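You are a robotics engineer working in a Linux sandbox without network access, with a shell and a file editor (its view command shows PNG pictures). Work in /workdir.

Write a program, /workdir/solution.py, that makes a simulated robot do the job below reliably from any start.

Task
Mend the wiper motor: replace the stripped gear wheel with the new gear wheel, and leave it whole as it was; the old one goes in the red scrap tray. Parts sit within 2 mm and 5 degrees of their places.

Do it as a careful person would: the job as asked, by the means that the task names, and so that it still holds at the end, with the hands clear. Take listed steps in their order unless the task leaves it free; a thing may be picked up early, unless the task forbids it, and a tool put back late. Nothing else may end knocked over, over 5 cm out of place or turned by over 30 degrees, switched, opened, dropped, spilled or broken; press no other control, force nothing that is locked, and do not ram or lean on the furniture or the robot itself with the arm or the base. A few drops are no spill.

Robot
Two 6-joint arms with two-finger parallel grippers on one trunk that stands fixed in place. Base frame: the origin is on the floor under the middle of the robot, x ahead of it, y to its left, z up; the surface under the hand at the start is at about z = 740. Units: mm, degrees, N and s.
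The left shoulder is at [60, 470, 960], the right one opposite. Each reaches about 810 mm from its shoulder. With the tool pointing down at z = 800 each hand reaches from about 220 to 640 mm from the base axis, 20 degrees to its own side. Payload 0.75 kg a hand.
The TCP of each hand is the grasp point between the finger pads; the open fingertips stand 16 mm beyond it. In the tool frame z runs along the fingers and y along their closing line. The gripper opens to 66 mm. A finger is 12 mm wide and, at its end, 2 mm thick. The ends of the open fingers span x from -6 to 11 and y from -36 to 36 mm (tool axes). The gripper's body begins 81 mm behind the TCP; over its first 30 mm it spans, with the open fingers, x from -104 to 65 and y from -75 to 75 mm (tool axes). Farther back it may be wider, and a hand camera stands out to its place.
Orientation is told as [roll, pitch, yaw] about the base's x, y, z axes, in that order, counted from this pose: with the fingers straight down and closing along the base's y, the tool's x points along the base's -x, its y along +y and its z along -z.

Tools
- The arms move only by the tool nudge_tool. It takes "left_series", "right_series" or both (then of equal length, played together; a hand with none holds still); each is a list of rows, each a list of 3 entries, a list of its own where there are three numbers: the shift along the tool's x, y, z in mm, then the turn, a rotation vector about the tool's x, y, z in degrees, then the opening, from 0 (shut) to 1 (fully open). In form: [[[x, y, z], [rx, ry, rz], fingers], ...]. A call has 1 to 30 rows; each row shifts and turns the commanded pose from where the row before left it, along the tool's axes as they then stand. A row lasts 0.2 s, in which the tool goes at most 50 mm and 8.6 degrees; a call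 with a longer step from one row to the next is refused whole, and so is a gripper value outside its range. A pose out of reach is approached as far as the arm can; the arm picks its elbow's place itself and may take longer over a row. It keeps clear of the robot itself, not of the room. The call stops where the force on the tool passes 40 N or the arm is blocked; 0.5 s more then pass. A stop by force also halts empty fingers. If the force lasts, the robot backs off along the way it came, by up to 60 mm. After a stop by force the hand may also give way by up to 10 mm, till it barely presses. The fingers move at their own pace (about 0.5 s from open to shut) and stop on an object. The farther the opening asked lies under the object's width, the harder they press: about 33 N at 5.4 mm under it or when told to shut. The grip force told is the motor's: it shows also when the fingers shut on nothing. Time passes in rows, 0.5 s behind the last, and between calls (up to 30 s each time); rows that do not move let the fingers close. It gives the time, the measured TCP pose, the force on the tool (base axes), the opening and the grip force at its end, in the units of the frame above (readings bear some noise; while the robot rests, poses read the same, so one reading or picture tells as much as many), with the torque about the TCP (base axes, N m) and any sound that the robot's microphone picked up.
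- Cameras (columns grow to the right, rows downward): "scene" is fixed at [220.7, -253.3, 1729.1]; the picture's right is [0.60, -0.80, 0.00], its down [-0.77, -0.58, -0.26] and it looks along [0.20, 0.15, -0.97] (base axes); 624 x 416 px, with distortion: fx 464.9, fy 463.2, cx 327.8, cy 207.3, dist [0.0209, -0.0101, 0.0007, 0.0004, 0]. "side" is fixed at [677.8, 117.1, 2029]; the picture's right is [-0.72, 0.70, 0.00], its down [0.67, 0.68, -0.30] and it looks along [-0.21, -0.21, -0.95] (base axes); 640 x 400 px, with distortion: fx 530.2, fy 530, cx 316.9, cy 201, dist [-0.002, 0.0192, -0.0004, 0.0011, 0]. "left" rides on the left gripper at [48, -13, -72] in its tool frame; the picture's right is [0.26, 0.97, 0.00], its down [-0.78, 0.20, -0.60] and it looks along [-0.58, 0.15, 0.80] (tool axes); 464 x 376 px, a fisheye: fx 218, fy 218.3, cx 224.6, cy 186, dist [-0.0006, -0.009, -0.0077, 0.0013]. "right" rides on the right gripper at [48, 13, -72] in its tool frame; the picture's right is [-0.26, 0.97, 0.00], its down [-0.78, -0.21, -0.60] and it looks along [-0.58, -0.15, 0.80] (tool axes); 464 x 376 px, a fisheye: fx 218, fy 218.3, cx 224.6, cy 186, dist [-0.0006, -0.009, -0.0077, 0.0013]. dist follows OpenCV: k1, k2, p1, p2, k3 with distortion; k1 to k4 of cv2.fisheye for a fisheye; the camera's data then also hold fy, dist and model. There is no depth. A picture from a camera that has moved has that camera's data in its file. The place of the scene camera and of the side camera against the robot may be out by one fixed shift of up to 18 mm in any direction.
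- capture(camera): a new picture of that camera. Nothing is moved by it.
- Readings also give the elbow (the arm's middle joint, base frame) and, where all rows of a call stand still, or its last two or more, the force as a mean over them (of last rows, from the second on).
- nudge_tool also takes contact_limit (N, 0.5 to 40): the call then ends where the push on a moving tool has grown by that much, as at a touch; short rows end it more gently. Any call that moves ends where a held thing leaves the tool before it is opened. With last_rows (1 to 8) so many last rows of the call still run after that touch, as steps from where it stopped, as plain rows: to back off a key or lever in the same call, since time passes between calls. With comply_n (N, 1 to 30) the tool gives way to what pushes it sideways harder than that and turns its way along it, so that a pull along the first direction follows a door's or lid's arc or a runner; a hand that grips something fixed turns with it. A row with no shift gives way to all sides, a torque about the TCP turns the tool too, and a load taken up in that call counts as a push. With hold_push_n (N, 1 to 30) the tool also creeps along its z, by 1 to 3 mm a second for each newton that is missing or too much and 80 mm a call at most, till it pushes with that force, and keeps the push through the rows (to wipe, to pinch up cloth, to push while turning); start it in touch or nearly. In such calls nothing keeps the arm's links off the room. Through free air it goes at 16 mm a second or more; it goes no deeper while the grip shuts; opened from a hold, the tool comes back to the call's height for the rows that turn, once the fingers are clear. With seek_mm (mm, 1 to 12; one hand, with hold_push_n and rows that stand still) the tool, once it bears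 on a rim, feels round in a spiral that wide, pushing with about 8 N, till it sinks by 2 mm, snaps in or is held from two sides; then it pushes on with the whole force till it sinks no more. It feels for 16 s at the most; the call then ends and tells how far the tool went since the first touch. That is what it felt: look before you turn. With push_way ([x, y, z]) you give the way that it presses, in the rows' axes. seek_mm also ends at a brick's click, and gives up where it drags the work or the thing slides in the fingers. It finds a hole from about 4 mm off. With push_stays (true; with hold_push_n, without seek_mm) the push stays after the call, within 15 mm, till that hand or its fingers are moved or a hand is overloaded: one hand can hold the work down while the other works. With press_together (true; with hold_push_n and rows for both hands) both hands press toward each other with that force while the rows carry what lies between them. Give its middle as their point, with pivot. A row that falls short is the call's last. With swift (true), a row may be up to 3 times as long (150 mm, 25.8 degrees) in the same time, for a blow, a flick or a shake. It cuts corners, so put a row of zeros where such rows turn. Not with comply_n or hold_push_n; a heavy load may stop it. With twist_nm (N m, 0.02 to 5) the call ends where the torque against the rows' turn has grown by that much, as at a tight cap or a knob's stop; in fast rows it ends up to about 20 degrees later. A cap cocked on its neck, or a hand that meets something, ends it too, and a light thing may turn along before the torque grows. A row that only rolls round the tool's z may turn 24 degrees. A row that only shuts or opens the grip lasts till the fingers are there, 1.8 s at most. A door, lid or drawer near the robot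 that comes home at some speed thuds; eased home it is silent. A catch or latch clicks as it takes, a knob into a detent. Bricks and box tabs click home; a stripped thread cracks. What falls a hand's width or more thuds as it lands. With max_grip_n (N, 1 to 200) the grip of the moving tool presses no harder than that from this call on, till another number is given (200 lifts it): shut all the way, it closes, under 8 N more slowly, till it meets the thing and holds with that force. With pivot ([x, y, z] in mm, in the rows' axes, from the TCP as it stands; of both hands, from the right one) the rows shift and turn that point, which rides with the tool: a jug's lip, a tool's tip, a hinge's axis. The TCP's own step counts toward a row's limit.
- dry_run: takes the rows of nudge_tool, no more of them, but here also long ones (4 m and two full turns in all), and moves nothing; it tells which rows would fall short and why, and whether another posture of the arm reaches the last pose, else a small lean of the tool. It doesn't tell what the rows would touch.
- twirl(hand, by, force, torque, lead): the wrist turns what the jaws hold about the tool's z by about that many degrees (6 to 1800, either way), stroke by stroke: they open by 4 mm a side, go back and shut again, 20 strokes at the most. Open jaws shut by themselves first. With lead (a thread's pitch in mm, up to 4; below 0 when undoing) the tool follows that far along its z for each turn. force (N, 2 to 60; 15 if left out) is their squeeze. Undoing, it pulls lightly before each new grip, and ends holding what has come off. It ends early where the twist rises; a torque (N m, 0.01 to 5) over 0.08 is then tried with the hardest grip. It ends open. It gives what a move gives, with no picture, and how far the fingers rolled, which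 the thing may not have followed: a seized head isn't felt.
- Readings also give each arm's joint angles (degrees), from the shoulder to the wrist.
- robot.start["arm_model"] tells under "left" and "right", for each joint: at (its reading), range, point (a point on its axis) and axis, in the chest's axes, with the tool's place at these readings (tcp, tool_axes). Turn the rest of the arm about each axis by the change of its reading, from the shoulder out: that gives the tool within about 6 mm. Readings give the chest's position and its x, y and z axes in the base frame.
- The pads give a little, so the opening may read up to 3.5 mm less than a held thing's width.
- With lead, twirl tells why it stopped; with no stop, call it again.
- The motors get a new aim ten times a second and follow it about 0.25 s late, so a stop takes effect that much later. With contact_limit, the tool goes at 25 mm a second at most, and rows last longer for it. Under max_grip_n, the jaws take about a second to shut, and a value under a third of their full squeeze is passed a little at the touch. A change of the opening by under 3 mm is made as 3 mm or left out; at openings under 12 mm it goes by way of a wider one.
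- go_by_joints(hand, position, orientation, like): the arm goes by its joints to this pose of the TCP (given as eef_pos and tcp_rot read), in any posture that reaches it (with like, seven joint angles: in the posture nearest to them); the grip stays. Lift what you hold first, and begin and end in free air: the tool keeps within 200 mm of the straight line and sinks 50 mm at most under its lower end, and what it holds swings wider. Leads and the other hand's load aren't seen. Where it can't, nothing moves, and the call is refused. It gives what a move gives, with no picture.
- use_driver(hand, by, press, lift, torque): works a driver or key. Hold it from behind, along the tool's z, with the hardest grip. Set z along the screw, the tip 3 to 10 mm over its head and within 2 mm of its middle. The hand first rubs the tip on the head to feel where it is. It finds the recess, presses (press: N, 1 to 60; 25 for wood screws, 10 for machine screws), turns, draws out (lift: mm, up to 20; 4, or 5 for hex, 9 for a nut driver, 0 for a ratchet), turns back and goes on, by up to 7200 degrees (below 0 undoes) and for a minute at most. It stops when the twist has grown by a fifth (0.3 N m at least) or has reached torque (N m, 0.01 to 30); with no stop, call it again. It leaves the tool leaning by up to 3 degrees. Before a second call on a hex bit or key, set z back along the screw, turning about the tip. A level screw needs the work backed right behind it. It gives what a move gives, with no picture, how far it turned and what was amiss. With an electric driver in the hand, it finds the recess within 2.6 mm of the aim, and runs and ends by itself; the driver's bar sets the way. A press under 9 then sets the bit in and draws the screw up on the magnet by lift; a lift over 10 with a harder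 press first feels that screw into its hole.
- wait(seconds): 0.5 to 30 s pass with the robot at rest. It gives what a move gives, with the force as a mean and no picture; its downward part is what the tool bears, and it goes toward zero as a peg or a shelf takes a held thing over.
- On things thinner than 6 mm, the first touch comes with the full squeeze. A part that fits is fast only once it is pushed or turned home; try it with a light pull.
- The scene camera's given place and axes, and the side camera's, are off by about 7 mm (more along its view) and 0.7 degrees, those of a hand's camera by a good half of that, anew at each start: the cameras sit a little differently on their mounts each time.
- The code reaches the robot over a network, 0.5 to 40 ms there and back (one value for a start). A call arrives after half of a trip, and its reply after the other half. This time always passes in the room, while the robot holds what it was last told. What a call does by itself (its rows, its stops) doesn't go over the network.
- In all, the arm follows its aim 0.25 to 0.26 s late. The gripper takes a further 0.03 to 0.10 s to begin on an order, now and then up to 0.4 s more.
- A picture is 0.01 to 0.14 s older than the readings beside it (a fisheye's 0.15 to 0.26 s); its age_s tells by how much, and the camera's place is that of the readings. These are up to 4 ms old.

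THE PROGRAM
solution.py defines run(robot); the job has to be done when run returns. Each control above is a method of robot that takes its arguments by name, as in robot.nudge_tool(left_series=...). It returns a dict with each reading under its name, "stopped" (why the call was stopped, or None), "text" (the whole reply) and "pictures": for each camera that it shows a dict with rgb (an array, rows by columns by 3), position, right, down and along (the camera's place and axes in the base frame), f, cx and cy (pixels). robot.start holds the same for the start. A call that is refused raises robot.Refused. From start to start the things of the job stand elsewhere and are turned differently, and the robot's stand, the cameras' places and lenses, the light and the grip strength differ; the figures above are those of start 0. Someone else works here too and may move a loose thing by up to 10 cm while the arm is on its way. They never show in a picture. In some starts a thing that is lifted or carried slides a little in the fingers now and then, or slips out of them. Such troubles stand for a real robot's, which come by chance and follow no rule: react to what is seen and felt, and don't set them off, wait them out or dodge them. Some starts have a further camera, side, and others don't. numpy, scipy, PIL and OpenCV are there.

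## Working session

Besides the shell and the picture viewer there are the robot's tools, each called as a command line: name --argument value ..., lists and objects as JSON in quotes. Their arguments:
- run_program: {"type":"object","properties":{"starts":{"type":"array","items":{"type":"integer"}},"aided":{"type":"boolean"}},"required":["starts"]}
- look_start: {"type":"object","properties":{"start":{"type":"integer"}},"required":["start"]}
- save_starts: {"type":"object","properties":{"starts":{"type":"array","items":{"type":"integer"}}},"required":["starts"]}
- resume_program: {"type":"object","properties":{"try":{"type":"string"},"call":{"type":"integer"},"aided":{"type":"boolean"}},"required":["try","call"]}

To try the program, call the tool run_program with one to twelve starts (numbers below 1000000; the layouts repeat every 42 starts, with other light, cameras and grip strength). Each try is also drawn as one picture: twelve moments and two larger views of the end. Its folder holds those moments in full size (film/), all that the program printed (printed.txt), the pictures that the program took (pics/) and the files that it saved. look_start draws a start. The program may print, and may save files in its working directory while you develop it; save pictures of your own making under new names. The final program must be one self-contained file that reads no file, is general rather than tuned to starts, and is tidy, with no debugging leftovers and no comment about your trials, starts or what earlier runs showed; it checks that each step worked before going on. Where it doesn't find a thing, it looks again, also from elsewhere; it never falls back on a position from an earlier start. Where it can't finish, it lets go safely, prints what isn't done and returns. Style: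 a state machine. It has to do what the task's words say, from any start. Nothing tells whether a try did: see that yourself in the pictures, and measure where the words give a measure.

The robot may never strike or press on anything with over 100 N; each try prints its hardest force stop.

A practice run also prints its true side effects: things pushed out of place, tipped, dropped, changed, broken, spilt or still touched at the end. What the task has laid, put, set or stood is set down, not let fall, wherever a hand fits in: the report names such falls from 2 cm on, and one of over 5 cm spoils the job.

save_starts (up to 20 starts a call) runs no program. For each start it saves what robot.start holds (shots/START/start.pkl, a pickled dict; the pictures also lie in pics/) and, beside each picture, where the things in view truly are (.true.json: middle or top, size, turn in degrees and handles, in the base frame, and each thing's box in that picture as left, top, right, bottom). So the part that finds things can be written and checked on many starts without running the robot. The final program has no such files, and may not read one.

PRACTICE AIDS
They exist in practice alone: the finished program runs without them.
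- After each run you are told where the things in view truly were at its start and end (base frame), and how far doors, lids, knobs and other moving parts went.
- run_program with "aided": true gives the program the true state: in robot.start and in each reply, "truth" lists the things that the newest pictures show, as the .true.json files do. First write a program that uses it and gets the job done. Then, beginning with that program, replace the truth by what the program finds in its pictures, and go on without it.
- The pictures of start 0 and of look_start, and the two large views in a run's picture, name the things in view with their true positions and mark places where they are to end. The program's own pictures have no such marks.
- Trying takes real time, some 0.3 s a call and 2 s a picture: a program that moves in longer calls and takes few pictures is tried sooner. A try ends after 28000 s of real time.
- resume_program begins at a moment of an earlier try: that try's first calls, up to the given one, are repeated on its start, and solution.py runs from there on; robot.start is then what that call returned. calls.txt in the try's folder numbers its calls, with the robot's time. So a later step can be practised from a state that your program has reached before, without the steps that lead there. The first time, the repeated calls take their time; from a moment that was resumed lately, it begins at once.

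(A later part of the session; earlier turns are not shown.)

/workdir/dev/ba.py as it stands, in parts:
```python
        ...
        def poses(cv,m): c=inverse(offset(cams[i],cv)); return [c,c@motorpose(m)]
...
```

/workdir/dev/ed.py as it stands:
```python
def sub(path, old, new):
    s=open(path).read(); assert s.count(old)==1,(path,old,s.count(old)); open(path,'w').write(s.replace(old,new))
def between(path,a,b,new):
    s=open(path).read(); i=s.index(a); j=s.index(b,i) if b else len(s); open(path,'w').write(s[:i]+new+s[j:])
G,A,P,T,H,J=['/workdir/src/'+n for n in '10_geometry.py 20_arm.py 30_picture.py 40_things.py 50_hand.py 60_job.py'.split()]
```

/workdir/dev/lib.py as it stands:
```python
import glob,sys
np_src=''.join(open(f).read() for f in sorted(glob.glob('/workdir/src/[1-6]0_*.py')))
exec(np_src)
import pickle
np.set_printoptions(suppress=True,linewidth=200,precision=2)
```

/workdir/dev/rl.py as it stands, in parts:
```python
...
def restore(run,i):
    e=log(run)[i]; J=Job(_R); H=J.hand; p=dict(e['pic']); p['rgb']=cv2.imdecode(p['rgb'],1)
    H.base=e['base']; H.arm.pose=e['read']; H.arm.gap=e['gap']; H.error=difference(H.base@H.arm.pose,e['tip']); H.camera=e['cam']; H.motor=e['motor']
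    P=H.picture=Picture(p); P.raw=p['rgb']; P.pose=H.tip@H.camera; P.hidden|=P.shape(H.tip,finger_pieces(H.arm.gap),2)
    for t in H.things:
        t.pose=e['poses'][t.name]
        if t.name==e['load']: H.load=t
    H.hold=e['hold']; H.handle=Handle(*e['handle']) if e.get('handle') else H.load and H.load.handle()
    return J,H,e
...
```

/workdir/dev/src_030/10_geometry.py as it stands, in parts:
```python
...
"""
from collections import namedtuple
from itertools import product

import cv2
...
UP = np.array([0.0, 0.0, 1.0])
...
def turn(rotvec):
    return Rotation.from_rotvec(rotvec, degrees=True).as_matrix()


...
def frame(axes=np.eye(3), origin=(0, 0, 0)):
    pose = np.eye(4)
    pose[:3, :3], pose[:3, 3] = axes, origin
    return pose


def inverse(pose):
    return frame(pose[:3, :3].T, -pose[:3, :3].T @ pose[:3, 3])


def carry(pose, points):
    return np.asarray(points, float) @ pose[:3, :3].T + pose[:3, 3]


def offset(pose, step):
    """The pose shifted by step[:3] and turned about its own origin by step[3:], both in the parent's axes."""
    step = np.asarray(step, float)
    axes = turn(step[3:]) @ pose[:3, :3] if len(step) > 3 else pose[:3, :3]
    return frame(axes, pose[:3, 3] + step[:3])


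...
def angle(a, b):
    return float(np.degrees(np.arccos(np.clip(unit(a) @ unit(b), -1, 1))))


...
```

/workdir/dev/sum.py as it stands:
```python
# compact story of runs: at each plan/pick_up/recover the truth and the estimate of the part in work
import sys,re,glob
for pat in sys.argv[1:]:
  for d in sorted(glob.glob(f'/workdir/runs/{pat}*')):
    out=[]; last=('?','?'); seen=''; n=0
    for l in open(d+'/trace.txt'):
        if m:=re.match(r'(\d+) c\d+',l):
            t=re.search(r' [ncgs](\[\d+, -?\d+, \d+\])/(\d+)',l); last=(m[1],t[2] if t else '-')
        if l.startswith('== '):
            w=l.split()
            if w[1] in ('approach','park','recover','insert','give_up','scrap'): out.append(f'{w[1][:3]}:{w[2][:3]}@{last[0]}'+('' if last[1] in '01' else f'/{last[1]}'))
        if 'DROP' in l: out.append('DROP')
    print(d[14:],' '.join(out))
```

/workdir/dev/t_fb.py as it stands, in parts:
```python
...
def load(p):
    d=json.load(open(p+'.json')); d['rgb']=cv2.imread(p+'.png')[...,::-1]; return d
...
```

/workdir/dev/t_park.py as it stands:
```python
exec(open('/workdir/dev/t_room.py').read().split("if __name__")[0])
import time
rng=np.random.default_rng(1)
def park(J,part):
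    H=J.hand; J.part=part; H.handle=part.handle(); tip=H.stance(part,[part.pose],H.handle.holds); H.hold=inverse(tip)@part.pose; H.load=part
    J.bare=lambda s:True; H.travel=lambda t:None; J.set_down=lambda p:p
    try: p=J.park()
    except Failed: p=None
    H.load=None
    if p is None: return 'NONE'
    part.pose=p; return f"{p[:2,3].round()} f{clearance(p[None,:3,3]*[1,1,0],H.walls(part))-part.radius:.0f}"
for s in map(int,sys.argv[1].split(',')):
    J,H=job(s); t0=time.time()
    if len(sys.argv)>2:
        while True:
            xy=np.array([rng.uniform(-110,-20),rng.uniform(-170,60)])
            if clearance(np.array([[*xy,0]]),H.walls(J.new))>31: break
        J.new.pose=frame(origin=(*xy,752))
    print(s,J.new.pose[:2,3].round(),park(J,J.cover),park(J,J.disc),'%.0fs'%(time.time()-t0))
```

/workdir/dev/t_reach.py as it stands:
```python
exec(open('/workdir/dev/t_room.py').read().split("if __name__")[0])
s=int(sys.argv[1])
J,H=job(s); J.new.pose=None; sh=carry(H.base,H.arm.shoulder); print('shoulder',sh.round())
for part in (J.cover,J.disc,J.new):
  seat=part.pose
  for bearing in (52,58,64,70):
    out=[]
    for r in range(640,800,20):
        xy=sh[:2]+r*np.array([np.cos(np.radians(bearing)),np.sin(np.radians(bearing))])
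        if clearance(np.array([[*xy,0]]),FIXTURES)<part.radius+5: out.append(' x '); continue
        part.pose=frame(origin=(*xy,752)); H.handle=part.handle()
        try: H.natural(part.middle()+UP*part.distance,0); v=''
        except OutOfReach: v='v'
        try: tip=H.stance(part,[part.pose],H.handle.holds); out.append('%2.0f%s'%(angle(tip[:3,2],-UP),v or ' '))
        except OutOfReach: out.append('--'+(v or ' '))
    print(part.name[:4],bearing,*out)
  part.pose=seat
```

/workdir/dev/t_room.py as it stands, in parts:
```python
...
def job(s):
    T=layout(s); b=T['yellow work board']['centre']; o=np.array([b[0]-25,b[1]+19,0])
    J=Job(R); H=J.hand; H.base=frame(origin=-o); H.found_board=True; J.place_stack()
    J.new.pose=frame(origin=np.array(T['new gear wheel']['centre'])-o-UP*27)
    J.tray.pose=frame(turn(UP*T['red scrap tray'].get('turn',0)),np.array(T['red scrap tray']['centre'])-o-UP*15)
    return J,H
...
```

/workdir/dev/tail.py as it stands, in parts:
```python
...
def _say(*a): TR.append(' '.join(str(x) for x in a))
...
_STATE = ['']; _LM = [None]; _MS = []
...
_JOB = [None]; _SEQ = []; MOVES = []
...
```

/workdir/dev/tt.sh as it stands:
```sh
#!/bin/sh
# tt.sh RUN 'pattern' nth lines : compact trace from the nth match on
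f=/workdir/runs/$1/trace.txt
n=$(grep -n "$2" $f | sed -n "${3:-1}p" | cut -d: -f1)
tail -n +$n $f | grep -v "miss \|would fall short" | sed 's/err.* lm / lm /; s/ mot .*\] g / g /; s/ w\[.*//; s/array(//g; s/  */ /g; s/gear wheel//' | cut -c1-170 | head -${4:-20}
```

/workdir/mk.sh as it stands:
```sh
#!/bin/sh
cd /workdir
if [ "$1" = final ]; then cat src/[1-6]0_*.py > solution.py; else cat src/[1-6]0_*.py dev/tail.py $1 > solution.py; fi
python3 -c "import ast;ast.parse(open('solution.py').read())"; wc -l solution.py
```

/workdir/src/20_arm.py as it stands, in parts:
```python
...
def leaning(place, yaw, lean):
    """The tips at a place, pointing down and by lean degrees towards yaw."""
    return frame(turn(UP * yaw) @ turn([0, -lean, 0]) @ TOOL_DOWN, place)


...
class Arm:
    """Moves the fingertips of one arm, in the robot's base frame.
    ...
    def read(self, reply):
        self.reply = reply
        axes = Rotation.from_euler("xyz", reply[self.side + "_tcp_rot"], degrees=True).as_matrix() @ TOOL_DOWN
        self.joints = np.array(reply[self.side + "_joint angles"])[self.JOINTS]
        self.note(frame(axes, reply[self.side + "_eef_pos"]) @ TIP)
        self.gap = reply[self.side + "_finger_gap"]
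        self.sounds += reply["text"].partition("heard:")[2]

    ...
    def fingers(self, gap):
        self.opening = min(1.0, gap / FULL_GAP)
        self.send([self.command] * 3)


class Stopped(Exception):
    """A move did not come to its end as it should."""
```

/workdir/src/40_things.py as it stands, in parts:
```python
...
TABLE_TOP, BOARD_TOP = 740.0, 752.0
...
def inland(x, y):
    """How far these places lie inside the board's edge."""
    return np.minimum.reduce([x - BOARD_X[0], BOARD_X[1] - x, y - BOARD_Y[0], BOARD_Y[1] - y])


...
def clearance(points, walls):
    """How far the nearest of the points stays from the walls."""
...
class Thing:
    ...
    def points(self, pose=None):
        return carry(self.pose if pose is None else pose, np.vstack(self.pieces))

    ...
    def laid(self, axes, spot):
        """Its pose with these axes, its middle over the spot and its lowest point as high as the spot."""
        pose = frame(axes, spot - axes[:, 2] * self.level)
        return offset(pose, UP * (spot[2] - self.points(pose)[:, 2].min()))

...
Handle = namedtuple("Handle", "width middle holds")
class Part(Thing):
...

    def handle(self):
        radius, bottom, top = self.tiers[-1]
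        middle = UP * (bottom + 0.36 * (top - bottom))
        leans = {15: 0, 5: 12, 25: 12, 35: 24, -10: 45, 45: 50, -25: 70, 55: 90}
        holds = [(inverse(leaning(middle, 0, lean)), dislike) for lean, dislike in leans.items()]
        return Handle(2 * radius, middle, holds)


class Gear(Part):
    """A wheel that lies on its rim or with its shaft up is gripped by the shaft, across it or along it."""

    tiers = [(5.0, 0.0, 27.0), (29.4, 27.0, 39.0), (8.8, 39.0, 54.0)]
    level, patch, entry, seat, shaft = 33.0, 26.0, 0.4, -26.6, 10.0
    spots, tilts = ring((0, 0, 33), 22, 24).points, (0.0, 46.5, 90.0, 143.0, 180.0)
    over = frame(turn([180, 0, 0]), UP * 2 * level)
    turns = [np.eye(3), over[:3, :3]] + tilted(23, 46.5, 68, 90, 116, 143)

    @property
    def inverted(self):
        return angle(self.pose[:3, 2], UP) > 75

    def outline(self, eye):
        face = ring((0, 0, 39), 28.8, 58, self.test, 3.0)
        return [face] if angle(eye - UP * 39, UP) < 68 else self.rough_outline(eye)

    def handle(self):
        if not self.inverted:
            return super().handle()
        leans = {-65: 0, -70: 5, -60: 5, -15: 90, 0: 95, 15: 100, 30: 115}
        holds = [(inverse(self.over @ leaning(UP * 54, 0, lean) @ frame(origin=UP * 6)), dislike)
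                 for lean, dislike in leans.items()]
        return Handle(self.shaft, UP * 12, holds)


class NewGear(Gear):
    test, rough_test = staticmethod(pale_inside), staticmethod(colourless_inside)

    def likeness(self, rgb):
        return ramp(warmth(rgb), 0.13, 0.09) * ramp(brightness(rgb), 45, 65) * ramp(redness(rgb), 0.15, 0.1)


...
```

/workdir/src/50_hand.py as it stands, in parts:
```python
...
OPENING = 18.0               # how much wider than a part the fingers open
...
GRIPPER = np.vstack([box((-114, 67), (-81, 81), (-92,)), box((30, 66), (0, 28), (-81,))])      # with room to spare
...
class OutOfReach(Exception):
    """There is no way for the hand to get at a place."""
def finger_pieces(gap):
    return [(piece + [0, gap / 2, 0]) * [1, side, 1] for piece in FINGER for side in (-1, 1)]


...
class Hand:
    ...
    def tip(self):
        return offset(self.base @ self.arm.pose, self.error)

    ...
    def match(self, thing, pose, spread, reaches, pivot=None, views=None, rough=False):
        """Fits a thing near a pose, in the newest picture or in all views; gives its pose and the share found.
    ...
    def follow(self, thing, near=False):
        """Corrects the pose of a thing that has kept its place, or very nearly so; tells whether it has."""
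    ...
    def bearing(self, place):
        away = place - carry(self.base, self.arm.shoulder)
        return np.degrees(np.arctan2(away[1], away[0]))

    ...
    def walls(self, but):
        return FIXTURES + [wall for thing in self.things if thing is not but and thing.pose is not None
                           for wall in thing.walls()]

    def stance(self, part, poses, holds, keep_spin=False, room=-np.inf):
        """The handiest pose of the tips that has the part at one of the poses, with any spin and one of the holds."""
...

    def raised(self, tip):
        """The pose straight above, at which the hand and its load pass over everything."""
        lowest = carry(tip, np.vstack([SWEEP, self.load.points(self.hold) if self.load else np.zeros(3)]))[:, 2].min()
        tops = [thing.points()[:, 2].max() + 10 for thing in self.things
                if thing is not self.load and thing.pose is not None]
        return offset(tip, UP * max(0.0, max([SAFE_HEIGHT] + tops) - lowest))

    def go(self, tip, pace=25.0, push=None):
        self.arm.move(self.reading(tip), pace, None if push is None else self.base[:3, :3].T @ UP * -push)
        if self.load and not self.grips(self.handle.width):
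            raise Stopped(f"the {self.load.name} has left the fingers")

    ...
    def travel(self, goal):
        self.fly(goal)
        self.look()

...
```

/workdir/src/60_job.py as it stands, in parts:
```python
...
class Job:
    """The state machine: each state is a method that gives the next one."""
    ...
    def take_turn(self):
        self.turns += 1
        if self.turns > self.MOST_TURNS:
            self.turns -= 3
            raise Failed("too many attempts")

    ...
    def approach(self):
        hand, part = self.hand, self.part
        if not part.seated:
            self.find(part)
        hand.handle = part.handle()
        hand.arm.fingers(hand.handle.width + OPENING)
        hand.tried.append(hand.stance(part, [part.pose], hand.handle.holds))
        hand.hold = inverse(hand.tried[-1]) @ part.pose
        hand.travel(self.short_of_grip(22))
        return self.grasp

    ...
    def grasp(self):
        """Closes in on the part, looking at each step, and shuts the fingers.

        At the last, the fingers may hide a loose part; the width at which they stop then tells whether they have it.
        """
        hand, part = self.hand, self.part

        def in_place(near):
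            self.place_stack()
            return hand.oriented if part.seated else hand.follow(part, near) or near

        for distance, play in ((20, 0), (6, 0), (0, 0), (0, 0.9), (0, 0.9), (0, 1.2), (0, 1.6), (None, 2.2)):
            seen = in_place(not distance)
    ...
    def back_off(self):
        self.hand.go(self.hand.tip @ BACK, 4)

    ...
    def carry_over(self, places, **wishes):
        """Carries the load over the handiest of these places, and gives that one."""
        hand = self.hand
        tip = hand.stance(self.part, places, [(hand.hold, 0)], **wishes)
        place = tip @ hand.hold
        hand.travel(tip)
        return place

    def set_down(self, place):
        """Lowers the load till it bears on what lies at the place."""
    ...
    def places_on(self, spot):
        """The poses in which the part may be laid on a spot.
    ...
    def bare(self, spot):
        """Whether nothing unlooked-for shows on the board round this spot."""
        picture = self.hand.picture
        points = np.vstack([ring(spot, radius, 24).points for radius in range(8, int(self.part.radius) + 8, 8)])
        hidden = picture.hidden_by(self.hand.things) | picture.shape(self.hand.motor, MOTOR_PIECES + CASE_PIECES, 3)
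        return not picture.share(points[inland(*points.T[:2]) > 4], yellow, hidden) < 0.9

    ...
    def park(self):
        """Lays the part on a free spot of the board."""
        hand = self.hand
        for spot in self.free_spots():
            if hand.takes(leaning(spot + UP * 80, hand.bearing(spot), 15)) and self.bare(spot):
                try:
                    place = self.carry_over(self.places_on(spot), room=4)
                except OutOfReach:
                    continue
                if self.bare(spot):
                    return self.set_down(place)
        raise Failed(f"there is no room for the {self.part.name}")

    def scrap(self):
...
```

```bash
cd /workdir && python3 - <<'E'
exec(open('dev/ed.py').read())
between(T,'    def handle(self):\n        radius','class Gear','''    def handles(self):
        """Where it may be gripped as it lies, the best first."""
        radius, bottom, top = self.tiers[-1]
        middle = UP * (bottom + 0.36 * (top - bottom))
        leans = {15: 0, 5: 12, 25: 12, 35: 24, -10: 45, 45: 50, -25: 70, 55: 90}
        holds = [(inverse(leaning(middle, 0, lean)), dislike) for lean, dislike in leans.items()]
        return [Handle(2 * radius, middle, holds)]


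''')
between(T,'    def handle(self):\n        if not self.inverted','class NewGear','''    def handles(self):
        leans = {-65: 0, -70: 5, -60: 5, -15: 90, 0: 95, 15: 100, 30: 115}
        holds = [(inverse(self.over @ leaning(UP * 54, 0, lean) @ frame(origin=UP * 6)), dislike)
                 for lean, dislike in leans.items()]
        return [Handle(self.shaft, UP * 12, holds)] * self.inverted + super().handles()


''')
sub(J,'''        hand.handle = part.handle()
        hand.arm.fingers(hand.handle.width + OPENING)
        hand.tried.append(hand.stance(part, [part.pose], hand.handle.holds))
        hand.hold = inverse(hand.tried[-1]) @ part.pose
''','''        hand.choose_grip(part)
        hand.arm.fingers(hand.handle.width + OPENING)
''')
sub(H,'''    def raised(self, tip):''','''    def choose_grip(self, part):
        """Settles by which handle and in which hold the part is to be taken."""
        for self.handle in part.handles():
            with suppress(OutOfReach):
                self.tried.append(self.stance(part, [part.pose], self.handle.holds))
                self.hold = inverse(self.tried[-1]) @ part.pose
                return
        raise OutOfReach(f"the {part.name} at {part.middle().round()}")

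    def raised(self, tip):''')
sub(G,'''from collections import namedtuple
''','''from collections import namedtuple
from contextlib import suppress
''')
sub(J,'''                try:
                    place = self.carry_over(self.places_on(spot), room=4)
                except OutOfReach:
                    continue
                if self.bare(spot):
                    return self.set_down(place)
''','''                with suppress(OutOfReach):
                    place = self.carry_over(self.places_on(spot), room=4)
                    if self.bare(spot):
                        return self.set_down(place)
''')
E
sed -i 's/H.load.handle()/H.load.handles()[0]/' dev/rl.py; sed -i 's/part.handle()/part.handles()[0]/' dev/t_park.py dev/t_reach.py
cat > dev/t_chain.py <<'E'
# plans the whole chain of grips for a gear that lies any way, with no robot
exec(open('/workdir/dev/t_room.py').read().split("if __name__")[0])
import time
rng=np.random.default_rng(int(sys.argv[1])); bad=0
def park(J,part):
    H=J.hand; J.part=part; H.load=part; J.bare=lambda s:True; H.travel=lambda t:None; J.set_down=lambda p:p
    try: return J.park()
    finally: H.load=None; H.tried=[]
def free(H,g,pose):
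    pts=g.points(pose); return min(clearance(pts,H.walls(g)),clearance(g.middle(pose)[None]*[1,1,0],H.walls(g))-20)
for n in range(int(sys.argv[2])):
    s=int(rng.integers(42)); J,H=job(s); g=J.new; start=g.pose[:2,3].copy(); late=rng.random()<0.5
    if late:
        for p in (J.cover,J.disc): H.choose_grip(p); p.pose=park(J,p)
        J.old.pose=None
    while True:
        a=rng.uniform(0,6.28); xy=start+rng.uniform(25,100)*np.array([np.cos(a),np.sin(a)]); tilt=rng.choice([90,143,143,180])
        pose=g.laid(turn(UP*rng.uniform(0,360))@turn([0,tilt,0]),np.array([*xy,752]))
        if inland(*xy)>15 and free(H,g,pose)>0.5: break
    g.pose=pose; story=[f'L{s}{"l" if late else ""} {xy.round()} t{tilt} az{np.degrees(np.arctan2(pose[1,2],pose[0,2]))-H.bearing(pose[:3,3]):.0f}']; ok=False
    try:
        for k in range(5):
            H.choose_grip(g); tip=H.tried[-1]; c=clearance(carry(tip,np.vstack(finger_pieces(H.handle.width+OPENING)+[GRIPPER])),H.walls(g))
            lean=angle(H.hold[:3,2],-UP); story.append(f'w{H.handle.width:.0f}/{lean:.0f}/c{c:.0f}')
            if c<1: story.append('TIGHT')
            if lean<=40: ok=True; break
            p=park(J,g); t=angle(p[:3,2],UP); rest=0 if t<10 else 46.5 if t<80 else 143
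            g.pose=g.laid(turn(UP*np.degrees(np.arctan2(p[1,2],p[0,2])))@turn([0,rest,0]),g.middle(p)*[1,1,0]+UP*752); story.append(f'->{rest}@{g.middle()[:2].round()}')
    except (OutOfReach,Failed) as e: story.append(repr(e))
    if not ok or 'TIGHT' in story or len(sys.argv)>3: print(ok,*story,flush=True)
E
(timeout 550 python3 dev/t_chain.py 1 40 v > /tmp/o1 &  timeout 550 python3 dev/t_chain.py 2 40 v > /tmp/o2; wait); cat /tmp/o1 /tmp/o2 | wc -l; cat /tmp/o1 /tmp/o2 | grep "False\|TIGHT"; head -8 /tmp/o1
```

```text
80
True L34 [-92.  29.] t90 az-228 w10/110/c-1 TIGHT ->46.5@[-77. -78.] w18/15/c10
False L25l [ -79. -261.] t143 az-187 w10/165/c19 ->143@[ 133. -126.] w10/165/c23 ->143@[ 133. -126.] w10/165/c10 ->143@[ 133. -126.] w10/165/c19 ->143@[ 133. -126.] w10/165/c13 ->143@[ 133. -126.]
True L19 [-90.  -3.] t90 az118 w10/110/c6 ->46.5@[-77. -78.] w18/25/c15
True L11 [ -58. -266.] t180 az-209 w10/165/c29 ->143@[-77. -78.] w10/120/c10 ->46.5@[-77. -78.] w18/25/c15
True L36l [ -90. -251.] t143 az-113 w10/120/c10 ->46.5@[-95.  -6.] w18/35/c9
True L2 [ -62. -276.] t90 az-70 w10/115/c18 ->46.5@[-77. -78.] w18/15/c10
True L20l [-84. -33.] t143 az53 w10/120/c20 ->46.5@[-89. -30.] w18/35/c12
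True L18l [-103. -132.] t143 az-133 w10/115/c12 ->46.5@[-83. -66.] w18/25/c9
True L12l [ -34. -145.] t180 az-1 w10/165/c15 ->143@[-95.  -6.] w10/120/c23 ->46.5@[-95.  -6.] w18/35/c9
True L11l [-104. -269.] t90 az-160 w10/115/c18 ->46.5@[-95.  -6.] w18/35/c9
```

```bash
cd /workdir && cat > dev/x_topple.py <<'E'
# drops the new gear hub first a few times, and has it righted each time
import time
_rng = np.random.default_rng(int(time.time() * 1000) % 2**31); _TOSS = [3]
Job.MOST_TURNS = 30
def _toss(s):
    H = s.hand; _STATE[0] = 'toss'; _TOSS[0] -= 1
    for _ in range(400):
        spot = np.array([_rng.uniform(-85, -30), _rng.uniform(-250, 60), BOARD_TOP])
        if clearance(np.array([spot - UP * 200]), H.walls(s.part)) < 40: continue
        pose = s.part.laid(turn(UP * _rng.uniform(0, 360)) @ turn([0, _rng.uniform(max(100, 135 - _ * 0.15), 155), 0]), spot + UP * min(60, 25 + _ * 0.3))
        try: tip = H.stance(s.part, [pose], [(H.hold, 0)], room=3)
        except OutOfReach: continue
        H.travel(tip); H.go(tip, 10); break
    else: print('no toss'); H.go(offset(H.tip, UP * -10), 5)
    _say('   DROP', s.part.name, H.tip[:3, 3]); H.arm.fingers(66); H.load = None; s.back_off(); _SEQ.append('TOSS')
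    s.new.pose = s.new.laid(np.eye(3), spot)
    return s.check
def _planned(s):
    if _TOSS[0] or s.new.inverted:
        s.take_turn(); s.part = s.new; s.then = (lambda: s.park if s.hand.handle.width == Gear.shaft or not _TOSS[0] else _toss(s)); return s.approach
    return s.withdraw
Job.plan = _planned
_handles = NewGear.handles
def _steep(s):
    hs = _handles(s); h = hs[-1]
    if _TOSS[0]: hs[-1] = h._replace(holds=[(inverse(leaning(h.middle, 0, lean)), 0) for lean in (55, 60)] + [(a, b + 150) for a, b in h.holds])
    return hs
NewGear.handles = _steep
E
./mk.sh dev/x_topple.py
```

```text
1657 solution.py
```

run_program --starts '[118,103,104,105,106,107]' --aided true

```text
start 118: the program ran to its end; ended at 459 s after 329 calls; force stops 0; side effects: none; picture: runs/033_start118/film.png
truly, at the start (base frame, mm): new gear wheel middle [321.0, -53.0, 779.0], turned 166.0 degrees; gear case cover middle [427.0, -41.0, 805.0], turned -90.0 degrees; scrap top [507.0, -265.0, 756.0], turned -90.0 degrees; wiper motor middle [442.0, -87.0, 778.0], turned -90.0 degrees; yellow work board middle [452.0, -60.0, 761.0], turned -90.0 degrees; red scrap tray middle [507.0, -265.0, 767.0], turned -90.0 degrees
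truly, at the end (base frame, mm): new gear wheel middle [332.0, -147.0, 773.0], turned 136.0 degrees; gear case cover middle [427.0, -41.0, 805.0], turned -90.0 degrees; scrap top [507.0, -265.0, 756.0], turned -90.0 degrees; wiper motor middle [442.0, -87.0, 778.0], turned -90.0 degrees; yellow work board middle [452.0, -60.0, 761.0], turned -90.0 degrees; red scrap tray middle [507.0, -265.0, 767.0], turned -90.0 degrees
stopped: the arm was held up
not done: the new gear wheel is not in its place; the contact disc is not in its place; the cover is not in its place; the stripped gear wheel is not in the scrap tray
appr:new TOSS appr:new TOSS appr:new appr:new appr:new appr:new appr:new park:new appr:new TOSS reco:new appr:new park:new with:new looks 95

start 103: the program ran to its end; ended at 240 s after 185 calls; force stops 0; side effects: none; picture: runs/033_start103/film.png
truly, at the start (base frame, mm): new gear wheel middle [343.0, -75.0, 779.0], turned 87.0 degrees; gear case cover middle [427.0, 9.0, 805.0], turned -90.0 degrees; scrap top [507.0, -215.0, 756.0], turned -90.0 degrees; red scrap tray middle [507.0, -215.0, 767.0], turned -90.0 degrees; wiper motor middle [442.0, -37.0, 778.0], turned -90.0 degrees; yellow work board middle [452.0, -10.0, 761.0], turned -90.0 degrees; wiper motor leaflet middle [759.0, -62.0, 873.0], turned -85.0 degrees
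truly, at the end (base frame, mm): new gear wheel middle [408.0, -83.0, 774.0], turned 165.0 degrees; gear case cover middle [427.0, 9.0, 805.0], turned -90.0 degrees; scrap top [507.0, -215.0, 756.0], turned -90.0 degrees; wiper motor middle [442.0, -37.0, 778.0], turned -90.0 degrees; red scrap tray middle [507.0, -215.0, 767.0], turned -90.0 degrees; yellow work board middle [452.0, -10.0, 761.0], turned -90.0 degrees
not done: the new gear wheel is not in its place; the contact disc is not in its place; the cover is not in its place; the stripped gear wheel is not in the scrap tray
appr:new TOSS appr:new appr:new TOSS appr:new TOSS with:new looks 57

start 104: the program ran to its end; ended at 200 s after 165 calls; force stops 0; side effects: wm wheel on the floor; picture: runs/033_start104/film.png
truly, at the start (base frame, mm): new gear wheel middle [321.0, -9.0, 779.0], turned 66.0 degrees; gear case cover middle [427.0, 9.0, 805.0], turned -90.0 degrees; scrap top [507.0, -215.0, 756.0], turned -90.0 degrees; wiper motor middle [442.0, -37.0, 778.0], turned -90.0 degrees; red scrap tray middle [507.0, -215.0, 767.0], turned -90.0 degrees; yellow work board middle [452.0, -10.0, 761.0], turned -90.0 degrees
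truly, at the end (base frame, mm): new gear wheel middle [-289.0, -236.0, 22.0], turned 45.0 degrees; gear case cover middle [427.0, 9.0, 805.0], turned -90.0 degrees; scrap top [507.0, -215.0, 756.0], turned -90.0 degrees; wiper motor middle [442.0, -37.0, 778.0], turned -90.0 degrees; red scrap tray middle [507.0, -215.0, 767.0], turned -90.0 degrees; yellow work board middle [452.0, -10.0, 761.0], turned -90.0 degrees
cannot go on (Failed): the new gear wheel is not to be found
not done: the new gear wheel is not in its place; the contact disc is not in its place; the cover is not in its place; the stripped gear wheel is not in the scrap tray
appr:new TOSS give:new with:new looks 49

start 105: the program ran to its end; ended at 196 s after 184 calls; force stops 0; side effects: wm wheel is still touched; picture: runs/033_start105/film.png
truly, at the start (base frame, mm): new gear wheel middle [341.0, -232.0, 779.0], turned 165.0 degrees; gear case cover middle [377.0, 9.0, 805.0], turned -90.0 degrees; scrap top [457.0, -215.0, 756.0], turned -90.0 degrees; wiper motor middle [392.0, -37.0, 778.0], turned -90.0 degrees; yellow work board middle [402.0, -10.0, 761.0], turned -90.0 degrees; red scrap tray middle [457.0, -215.0, 767.0], turned -90.0 degrees; wiper motor leaflet middle [749.0, 32.0, 873.0], turned -77.0 degrees
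truly, at the end (base frame, mm): new gear wheel middle [204.0, -42.0, 765.0], turned -153.0 degrees; gear case cover middle [377.0, 9.0, 805.0], turned -90.0 degrees; scrap top [458.0, -214.0, 756.0], turned -90.0 degrees; wiper motor middle [392.0, -37.0, 778.0], turned -90.0 degrees; red scrap tray middle [458.0, -214.0, 767.0], turned -90.0 degrees; yellow work board middle [402.0, -10.0, 761.0], turned -90.0 degrees
not done: the new gear wheel is not in its place; the contact disc is not in its place; the cover is not in its place; the stripped gear wheel is not in the scrap tray
appr:new TOSS appr:new TOSS appr:new TOSS with:new looks 46

start 106: the program ran to its end; ended at 175 s after 153 calls; force stops 0; side effects: wm wheel on the floor; picture: runs/033_start106/film.png
truly, at the start (base frame, mm): new gear wheel middle [334.0, -283.0, 779.0], turned 86.0 degrees; gear case cover middle [377.0, 9.0, 805.0], turned -90.0 degrees; scrap top [457.0, -215.0, 756.0], turned -90.0 degrees; wiper motor middle [392.0, -37.0, 778.0], turned -90.0 degrees; yellow work board middle [402.0, -10.0, 761.0], turned -90.0 degrees; red scrap tray middle [457.0, -215.0, 767.0], turned -90.0 degrees; wiper motor leaflet middle [770.0, -12.0, 873.0], turned -78.0 degrees
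truly, at the end (base frame, mm): new gear wheel middle [114.0, -339.0, 26.0], turned 36.0 degrees; gear case cover middle [377.0, 9.0, 805.0], turned -90.0 degrees; scrap top [457.0, -215.0, 756.0], turned -90.0 degrees; wiper motor middle [392.0, -37.0, 778.0], turned -90.0 degrees; red scrap tray middle [457.0, -215.0, 767.0], turned -90.0 degrees; yellow work board middle [402.0, -10.0, 761.0], turned -90.0 degrees
cannot go on (Failed): the new gear wheel is not to be found
not done: the new gear wheel is not in its place; the contact disc is not in its place; the cover is not in its place; the stripped gear wheel is not in the scrap tray
appr:new TOSS give:new with:new looks 41

start 107: the program ran to its end; ended at 259 s after 247 calls; force stops 0; side effects: wm wheel on the floor; picture: runs/033_start107/film.png
truly, at the start (base frame, mm): new gear wheel middle [346.0, -226.0, 779.0], turned -55.0 degrees; gear case cover middle [377.0, 9.0, 805.0], turned -90.0 degrees; scrap top [457.0, -215.0, 756.0], turned -90.0 degrees; red scrap tray middle [457.0, -215.0, 767.0], turned -90.0 degrees; wiper motor middle [392.0, -37.0, 778.0], turned -90.0 degrees; yellow work board middle [402.0, -10.0, 761.0], turned -90.0 degrees
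truly, at the end (base frame, mm): new gear wheel middle [19.0, -422.0, 26.0], turned -42.0 degrees; gear case cover middle [377.0, 9.0, 805.0], turned -90.0 degrees; scrap top [457.0, -215.0, 756.0], turned -90.0 degrees; wiper motor middle [392.0, -37.0, 778.0], turned -90.0 degrees; red scrap tray middle [457.0, -215.0, 767.0], turned -90.0 degrees; yellow work board middle [402.0, -10.0, 761.0], turned -90.0 degrees
cannot go on (Failed): the new gear wheel is not to be found
not done: the new gear wheel is not in its place; the contact disc is not in its place; the cover is not in its place; the stripped gear wheel is not in the scrap tray
appr:new TOSS appr:new park:new appr:new TOSS give:new with:new looks 59
```

```bash
cd /workdir; python3 dev/sum.py 033_; dev/tt.sh 033_start118 "DROP" 2 40 | cut -c1-140; echo; dev/tt.sh 033_start118 "DROP" 3 8 | cut -c1-140; echo; dev/tt.sh 033_start105 "DROP" 3 12 | cut -c1-140
```

```text
033_start103 app:new@6/- DROP app:new@19/46 app:new@28/47 DROP app:new@43/46 DROP
033_start104 app:new@8/- DROP giv:new@48/-
033_start105 app:new@12/- DROP app:new@24/46 DROP app:new@34/46 DROP
033_start106 app:new@6/- DROP giv:new@40/143
033_start107 app:new@6/- DROP app:new@16/143 par:new@23/143 app:new@28/47 DROP giv:new@58/143
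033_start118 app:new@7/- DROP app:new@20/46 DROP app:new@34/91 app:new@37/91 app:new@41/91 app:new@44/91 app:new@48/91 par:new@56/101 app:new@61/47 DROP rec:new@74/90 app:new@79/90 par:new@89/94
 DROP new  [ -54.2 -130.5 827.8]
== check new  t 137.7
33 c112 check tip [ -46.2 -131.8 853.5] lm 0.99/38 g 65.9 [] n[367, -220, 782]/91
 new  False [0.02, 0.02, 0.02, 0.02] ([ -48.2, -135.3, 785. ]), [0., 0.]))
34 c115 check tip [ -32. -211.6 850. ] lm 0.97/24 g 65.9 [('new', 0.11), ('new', 0.05), ('new', 0.09)] n[367, -220, 782]/91
 new  True [0.58, 0.58, 0.46, 0.46] ([ -64.5, -176.2, 781.4]), [-48.9, 29.8]))
== approach new  t 153.6
35 c118 approach tip [ -64.7 -174.4 846.1] lm 1.00/38 g 65.9 [] n[367, -220, 782]/91
 new  True [0.76] ([ -64. , -176.5, 781.4]), [-48.9, 29.9]))
36 c124 approach tip [ -37.8 -187.8 825. ] lm 0.88/33 g 27.9 [] n[367, -220, 782]/91
== grasp new  t 163.5
 new  True [0.56] ([ -65.3, -177. , 781.4]), [-48.6, 30.4]))
37 c126 grasp tip [ -39.8 -187.2 795.6] lm 0.62/0 g 27.9 [] n[367, -220, 782]/91
 new  False [0.47, 0.47, 0.44, 0.44] ([ -65.3, -177. , 781.4]), [-48.6, 30.4]))
== approach new  t 168.8
38 c131 approach tip [ -65.1 -178.2 847.2] lm 0.78/34 g 27.9 [] n[367, -220, 782]/91
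39 c134 approach tip [ -97.8 -140.4 847.1] lm 1.00/24 g 27.9 [('new', 0.11), ('new', 0.06), ('new', 0.05)] n[367, -220, 782]/91
 new  True [0.71, 0.58, 0.51, 0.51] ([ -63.8, -177.2, 781.4]), [-48.9, 29.9]))
40 c140 approach tip [ -37.5 -188.4 827.3] lm 0.94/36 g 27.9 [] n[367, -220, 782]/91
== grasp new  t 190.0
 new  True [0.56] ([ -65.3, -176.9, 781.4]), [-48.6, 30.4]))
41 c142 grasp tip [ -39.5 -186.7 794.4] lm 0.62/0 g 27.9 [] n[367, -220, 782]/91
 new  False [0.47, 0.47, 0.44, 0.44] ([ -65.3, -176.9, 781.4]), [-48.6, 30.4]))
== approach new  t 195.2
42 c147 approach tip [ -62.8 -176.9 848. ] lm 0.79/34 g 27.9 [] n[367, -220, 782]/91
43 c150 approach tip [ -96.7 -140.7 849.9] lm 1.00/27 g 27.9 [('new', 0.08), ('new', 0.06), ('new', 0.04)] n[367, -220, 782]/91
 new  True [0.69, 0.69, 0.65, 0.63] ([ -63.9, -177.1, 781.4]), [-48.8, 30. ]))
44 c156 approach tip [ -36.4 -187.3 825.1] lm 0.91/34 g 27.9 [] n[367, -220, 782]/91
== grasp new  t 217.2
 new  False [0.53, 0.53, 0.53, 0.53] ([ -63.9, -177.1, 781.4]), [-48.8, 30. ]))
== approach new  t 220.1
45 c160 approach tip [ -62.6 -177.3 847.1] lm 0.80/34 g 27.9 [] n[367, -220, 782]/91
46 c163 approach tip [ -95.3 -138.8 850.5] lm 1.00/26 g 27.9 [('new', 0.08), ('new', 0.08), ('new', 0.05)] n[367, -220, 782]/91
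 new  True [0.68, 0.67, 0.65, 0.65] ([ -63.8, -177.2, 781.4]), [-48.8, 29.9]))
47 c169 approach tip [ -40.9 -192.9 827.8] lm 0.79/51 g 27.9 [] n[367, -220, 782]/91
== grasp new  t 239.9
 new  True [0.57] ([ -65.7, -175.9, 781.4]), [-48.9, 29.9]))
48 c171 grasp tip [ -43.3 -192.4 794.7] lm 0.86/38 g 27.9 [] n[367, -220, 782]/91
 new  False [0.3, 0.3, 0.23, 0.23] ([ -65.7, -175.9, 781.4]), [-48.9, 29.9]))
== approach new  t 245.1

 DROP new  [ -56.2 -148.2 834.5]
== check new  t 358.6
73 c258 check tip [ -53.7 -139.2 849.9] lm 0.91/38 g 65.9 [] n[310, -183, 782]/90
 new  False [0.0, 0.0, 0.0, 0.0] ([ -55.7, -139.5, 785. ]), [0., 0.]))
 new  False [] ([ -55.7, -139.5, 785. ]), [0., 0.]))
74 c261 check tip [-176.4 -56.8 848.3] lm 0.91/20 g 65.9 [] n[310, -183, 782]/90
== recover new  t 375.2
== find_motor new  t 375.2

 DROP new  [ -63.5 -118.4 829.6]
== check new  t 177.3
43 c164 check tip [ -70.3 -113.3 845.4] lm 0.98/62 g 66.1 [] n[204, -42, 765]/145
 new  False [0.0, 0.0, 0.0, 0.0] ([ -69.5, -113.4, 785. ]), [0., 0.]))
 new  False [] ([ -69.5, -113.4, 785. ]), [0., 0.]))
44 c167 check tip [-169.2 -66.9 844.4] lm 0.94/22 g 66.1 [] n[204, -42, 765]/145
45 c182 check tip [-124.6 -68.2 827.8] lm 0.95/41 g 66.1 [('new', 0.15), ('new', 0.3), ('new', 0.22)] n[204, -42, 765]/145
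 new  True [0.7, 0.41, 0.38, 0.38] ([-175.5, -54. , 769.9]), [32.7, -0.9]))
== withdraw new  t 192.1
```

```bash
cd /workdir && python3 - <<'E'
exec(open('dev/ed.py').read())
sub(J,'''        At the last, the fingers may hide a loose part; the width at which they stop then tells whether they have it.
''','''        The fingers or their shade may hide a loose part.  At the last, or if it lay where it was thought to lie
        when that happened before, the width at which they stop is left to tell whether they have it.
''')
sub(J,'''hand.follow(part, near) or near
''','''hand.follow(part, near) or near or len(hand.tried) > 1
''')
E
cat dev/drops.py; python3 dev/drops.py 2>&1 | cut -c1-200 | tail -30
```

```text
exec(open('/workdir/dev/rl.py').read())
import re
NAMES={'stripped gear wheel':'old','new gear wheel':'new','contact disc':'disc','cover':'cover'}
def cases(pattern):
    for d in sorted(glob.glob(f'/workdir/runs/{pattern}*')):
        run=d.split('/')[-1]; n=-1
        try: T=open(d+'/trace.txt').read().split('\n')
        except Exception: continue
        for l in T:
            if m:=re.match(r'(\d+) c\d+',l): n=int(m[1])
            if m:=re.match(r'== recover (.*) t ',l):
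                if n+2<len(log(run+'/'[:0])): yield run,n+1,m[1]
def truth(e,name):
    T={t['name']:t for t in e['truth'] or []}; t=T.get(name.replace('cover','gear case cover')); b=T.get('yellow work board')
    if t and b: return np.array(t['centre'])-[b['centre'][0]-25,b['centre'][1]+19,0],t['tilt']
    return (np.array(t['centre']) if t else None),t and t['tilt']
if __name__=='__main__':
    ims=[]
    for pat in sys.argv[1].split(','):
        for run,i,name in cases(pat):
            J,H,e=restore(run,i+int(sys.argv[3]) if len(sys.argv)>3 else i); print(run,i,name,*truth(e,name))
            ims.append(overlay(H,[],crop=(70,0,390,260),sc=1.4,text=f'{run[9:]}:{i} {name[:4]}'))
    grid(ims,int(sys.argv[2]))
Traceback (most recent call last):
  File "/workdir/dev/drops.py", line 19, in <module>
    for pat in sys.argv[1].split(','):
               ~~~~~~~~^^^
IndexError: list index out of range
```

```bash
cd /workdir && cat > dev/slips.py <<'E'
import glob,re,sys
for d in sorted(glob.glob('/workdir/runs/0*/trace.txt')):
    run=d[14:-10]
    if run[:3]<'014': continue
    L=[l for l in open(d)]; st=''; t0=0; foot=''; tp=0
    for k,l in enumerate(L):
        if m:=re.match(r'== (\w+) (.*) t ([\d.]+)',l):
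            if m[1] in ('pick_up','draw_out'): t0=float(m[3])
            if m[1]=='recover' and any('left the' in x for x in L[k-3:k]):
                nxt=next((x for x in L[k:] if re.match(r'\d+ c',x)),''); t=re.search(r' [ncgs](\[\d+, -?\d+, \d+\]/\d+)',nxt); tip=re.search(r'tip (\[[^\]]*\])',nxt)
                print(run,st,m[2][:5],'dt %.0f'%(float(m[3])-t0),'last tip',foot,'next tip',tip and re.sub(r'\.\d*|  +',' ',tip[1]),t and t[1])
            st=m[1]
        if m:=re.match(r'\d+ c\d+ \w+ tip (\[[^\]]*\])',l): foot=re.sub(r'\.\d*|  +',' ',m[1])
E
python3 dev/slips.py | sed 's/  */ /g'
```

```text
015_start6 pick_up conta dt 2 last tip [-70 -67 759 ] next tip [-72 -70 825 ] [354, -112, 758]/0
016_start9 grasp cover dt 107 last tip [-13 -23 781 ] next tip [-33 196 951 ] [396, 24, 805]/1
019_start10 park cover dt 10 last tip [-45 104 837 ] next tip [-46 110 855 ] [282, 66, 762]/0
020_start8 line_up cover dt 5 last tip [-76 -88 777 ] next tip [-79 -90 908 ] [299, -83, 762]/0
021_start17 draw_out strip dt 22 last tip [ 0 -0 828 ] next tip [ -2 -6 856 ] [377, 9, 783]/1
021_start19 line_up new g dt 8 last tip [-84 -84 808 ] next tip [ -1 0 930 ] [420, 6, 804]/46
021_start24 scrap strip dt 12 last tip [ 0 -0 833 ] next tip [ 82 -223 866 ] [377, 9, 783]/1
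030_start33 pick_up new g dt 5 last tip [-69 -88 800 ] next tip [-82 -88 904 ] [305, -86, 774]/46
031_start33 pick_up new g dt 9 last tip [ -8 -220 788 ] next tip [ -57 -197 917 ] [280, -172, 778]/143
032_start69 park conta dt 15 last tip [-85 31 834 ] next tip [-89 30 829 ] [336, 36, 758]/0
```

```bash
cd /workdir && cat > dev/x_drop.py <<'E'
# fault injection: lets go of the load at a random moment while it is carried
import os, time
_rng = np.random.default_rng(int(time.time() * 1000) % 2**31); _LEFT = {'cover': 2, 'contact disc': 2, 'stripped gear wheel': 1, 'new gear wheel': 1}
_send = Arm.send
def _dropping(s, poses):
    J = _JOB[0]; H = J and J.hand
    if H and H.load and s is H.arm and _LEFT.get(H.load.name) and len(poses) > 5 and not H.load.seated:
        if _rng.random() < (len(poses) - 4) * {'line_up': 0.04, 'insert': 0.04}.get(_STATE[0], 0.012):
            _LEFT[H.load.name] -= 1; k = int(_rng.integers(1, len(poses) - 3))
            _send(s, poses[:k]); s.opening = (s.gap + 14) / 66; _send(s, poses[k:k + 2])
            _say('   DROP', H.load.name, H.tip[:3, 3]); raise Stopped(f'drop {H.load.name[:3]} {_STATE[0]} {H.tip[:3, 3].round()}')
    _send(s, poses)
Arm.send = _dropping
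E
./mk.sh dev/x_drop.py
```

```text
1643 solution.py
```

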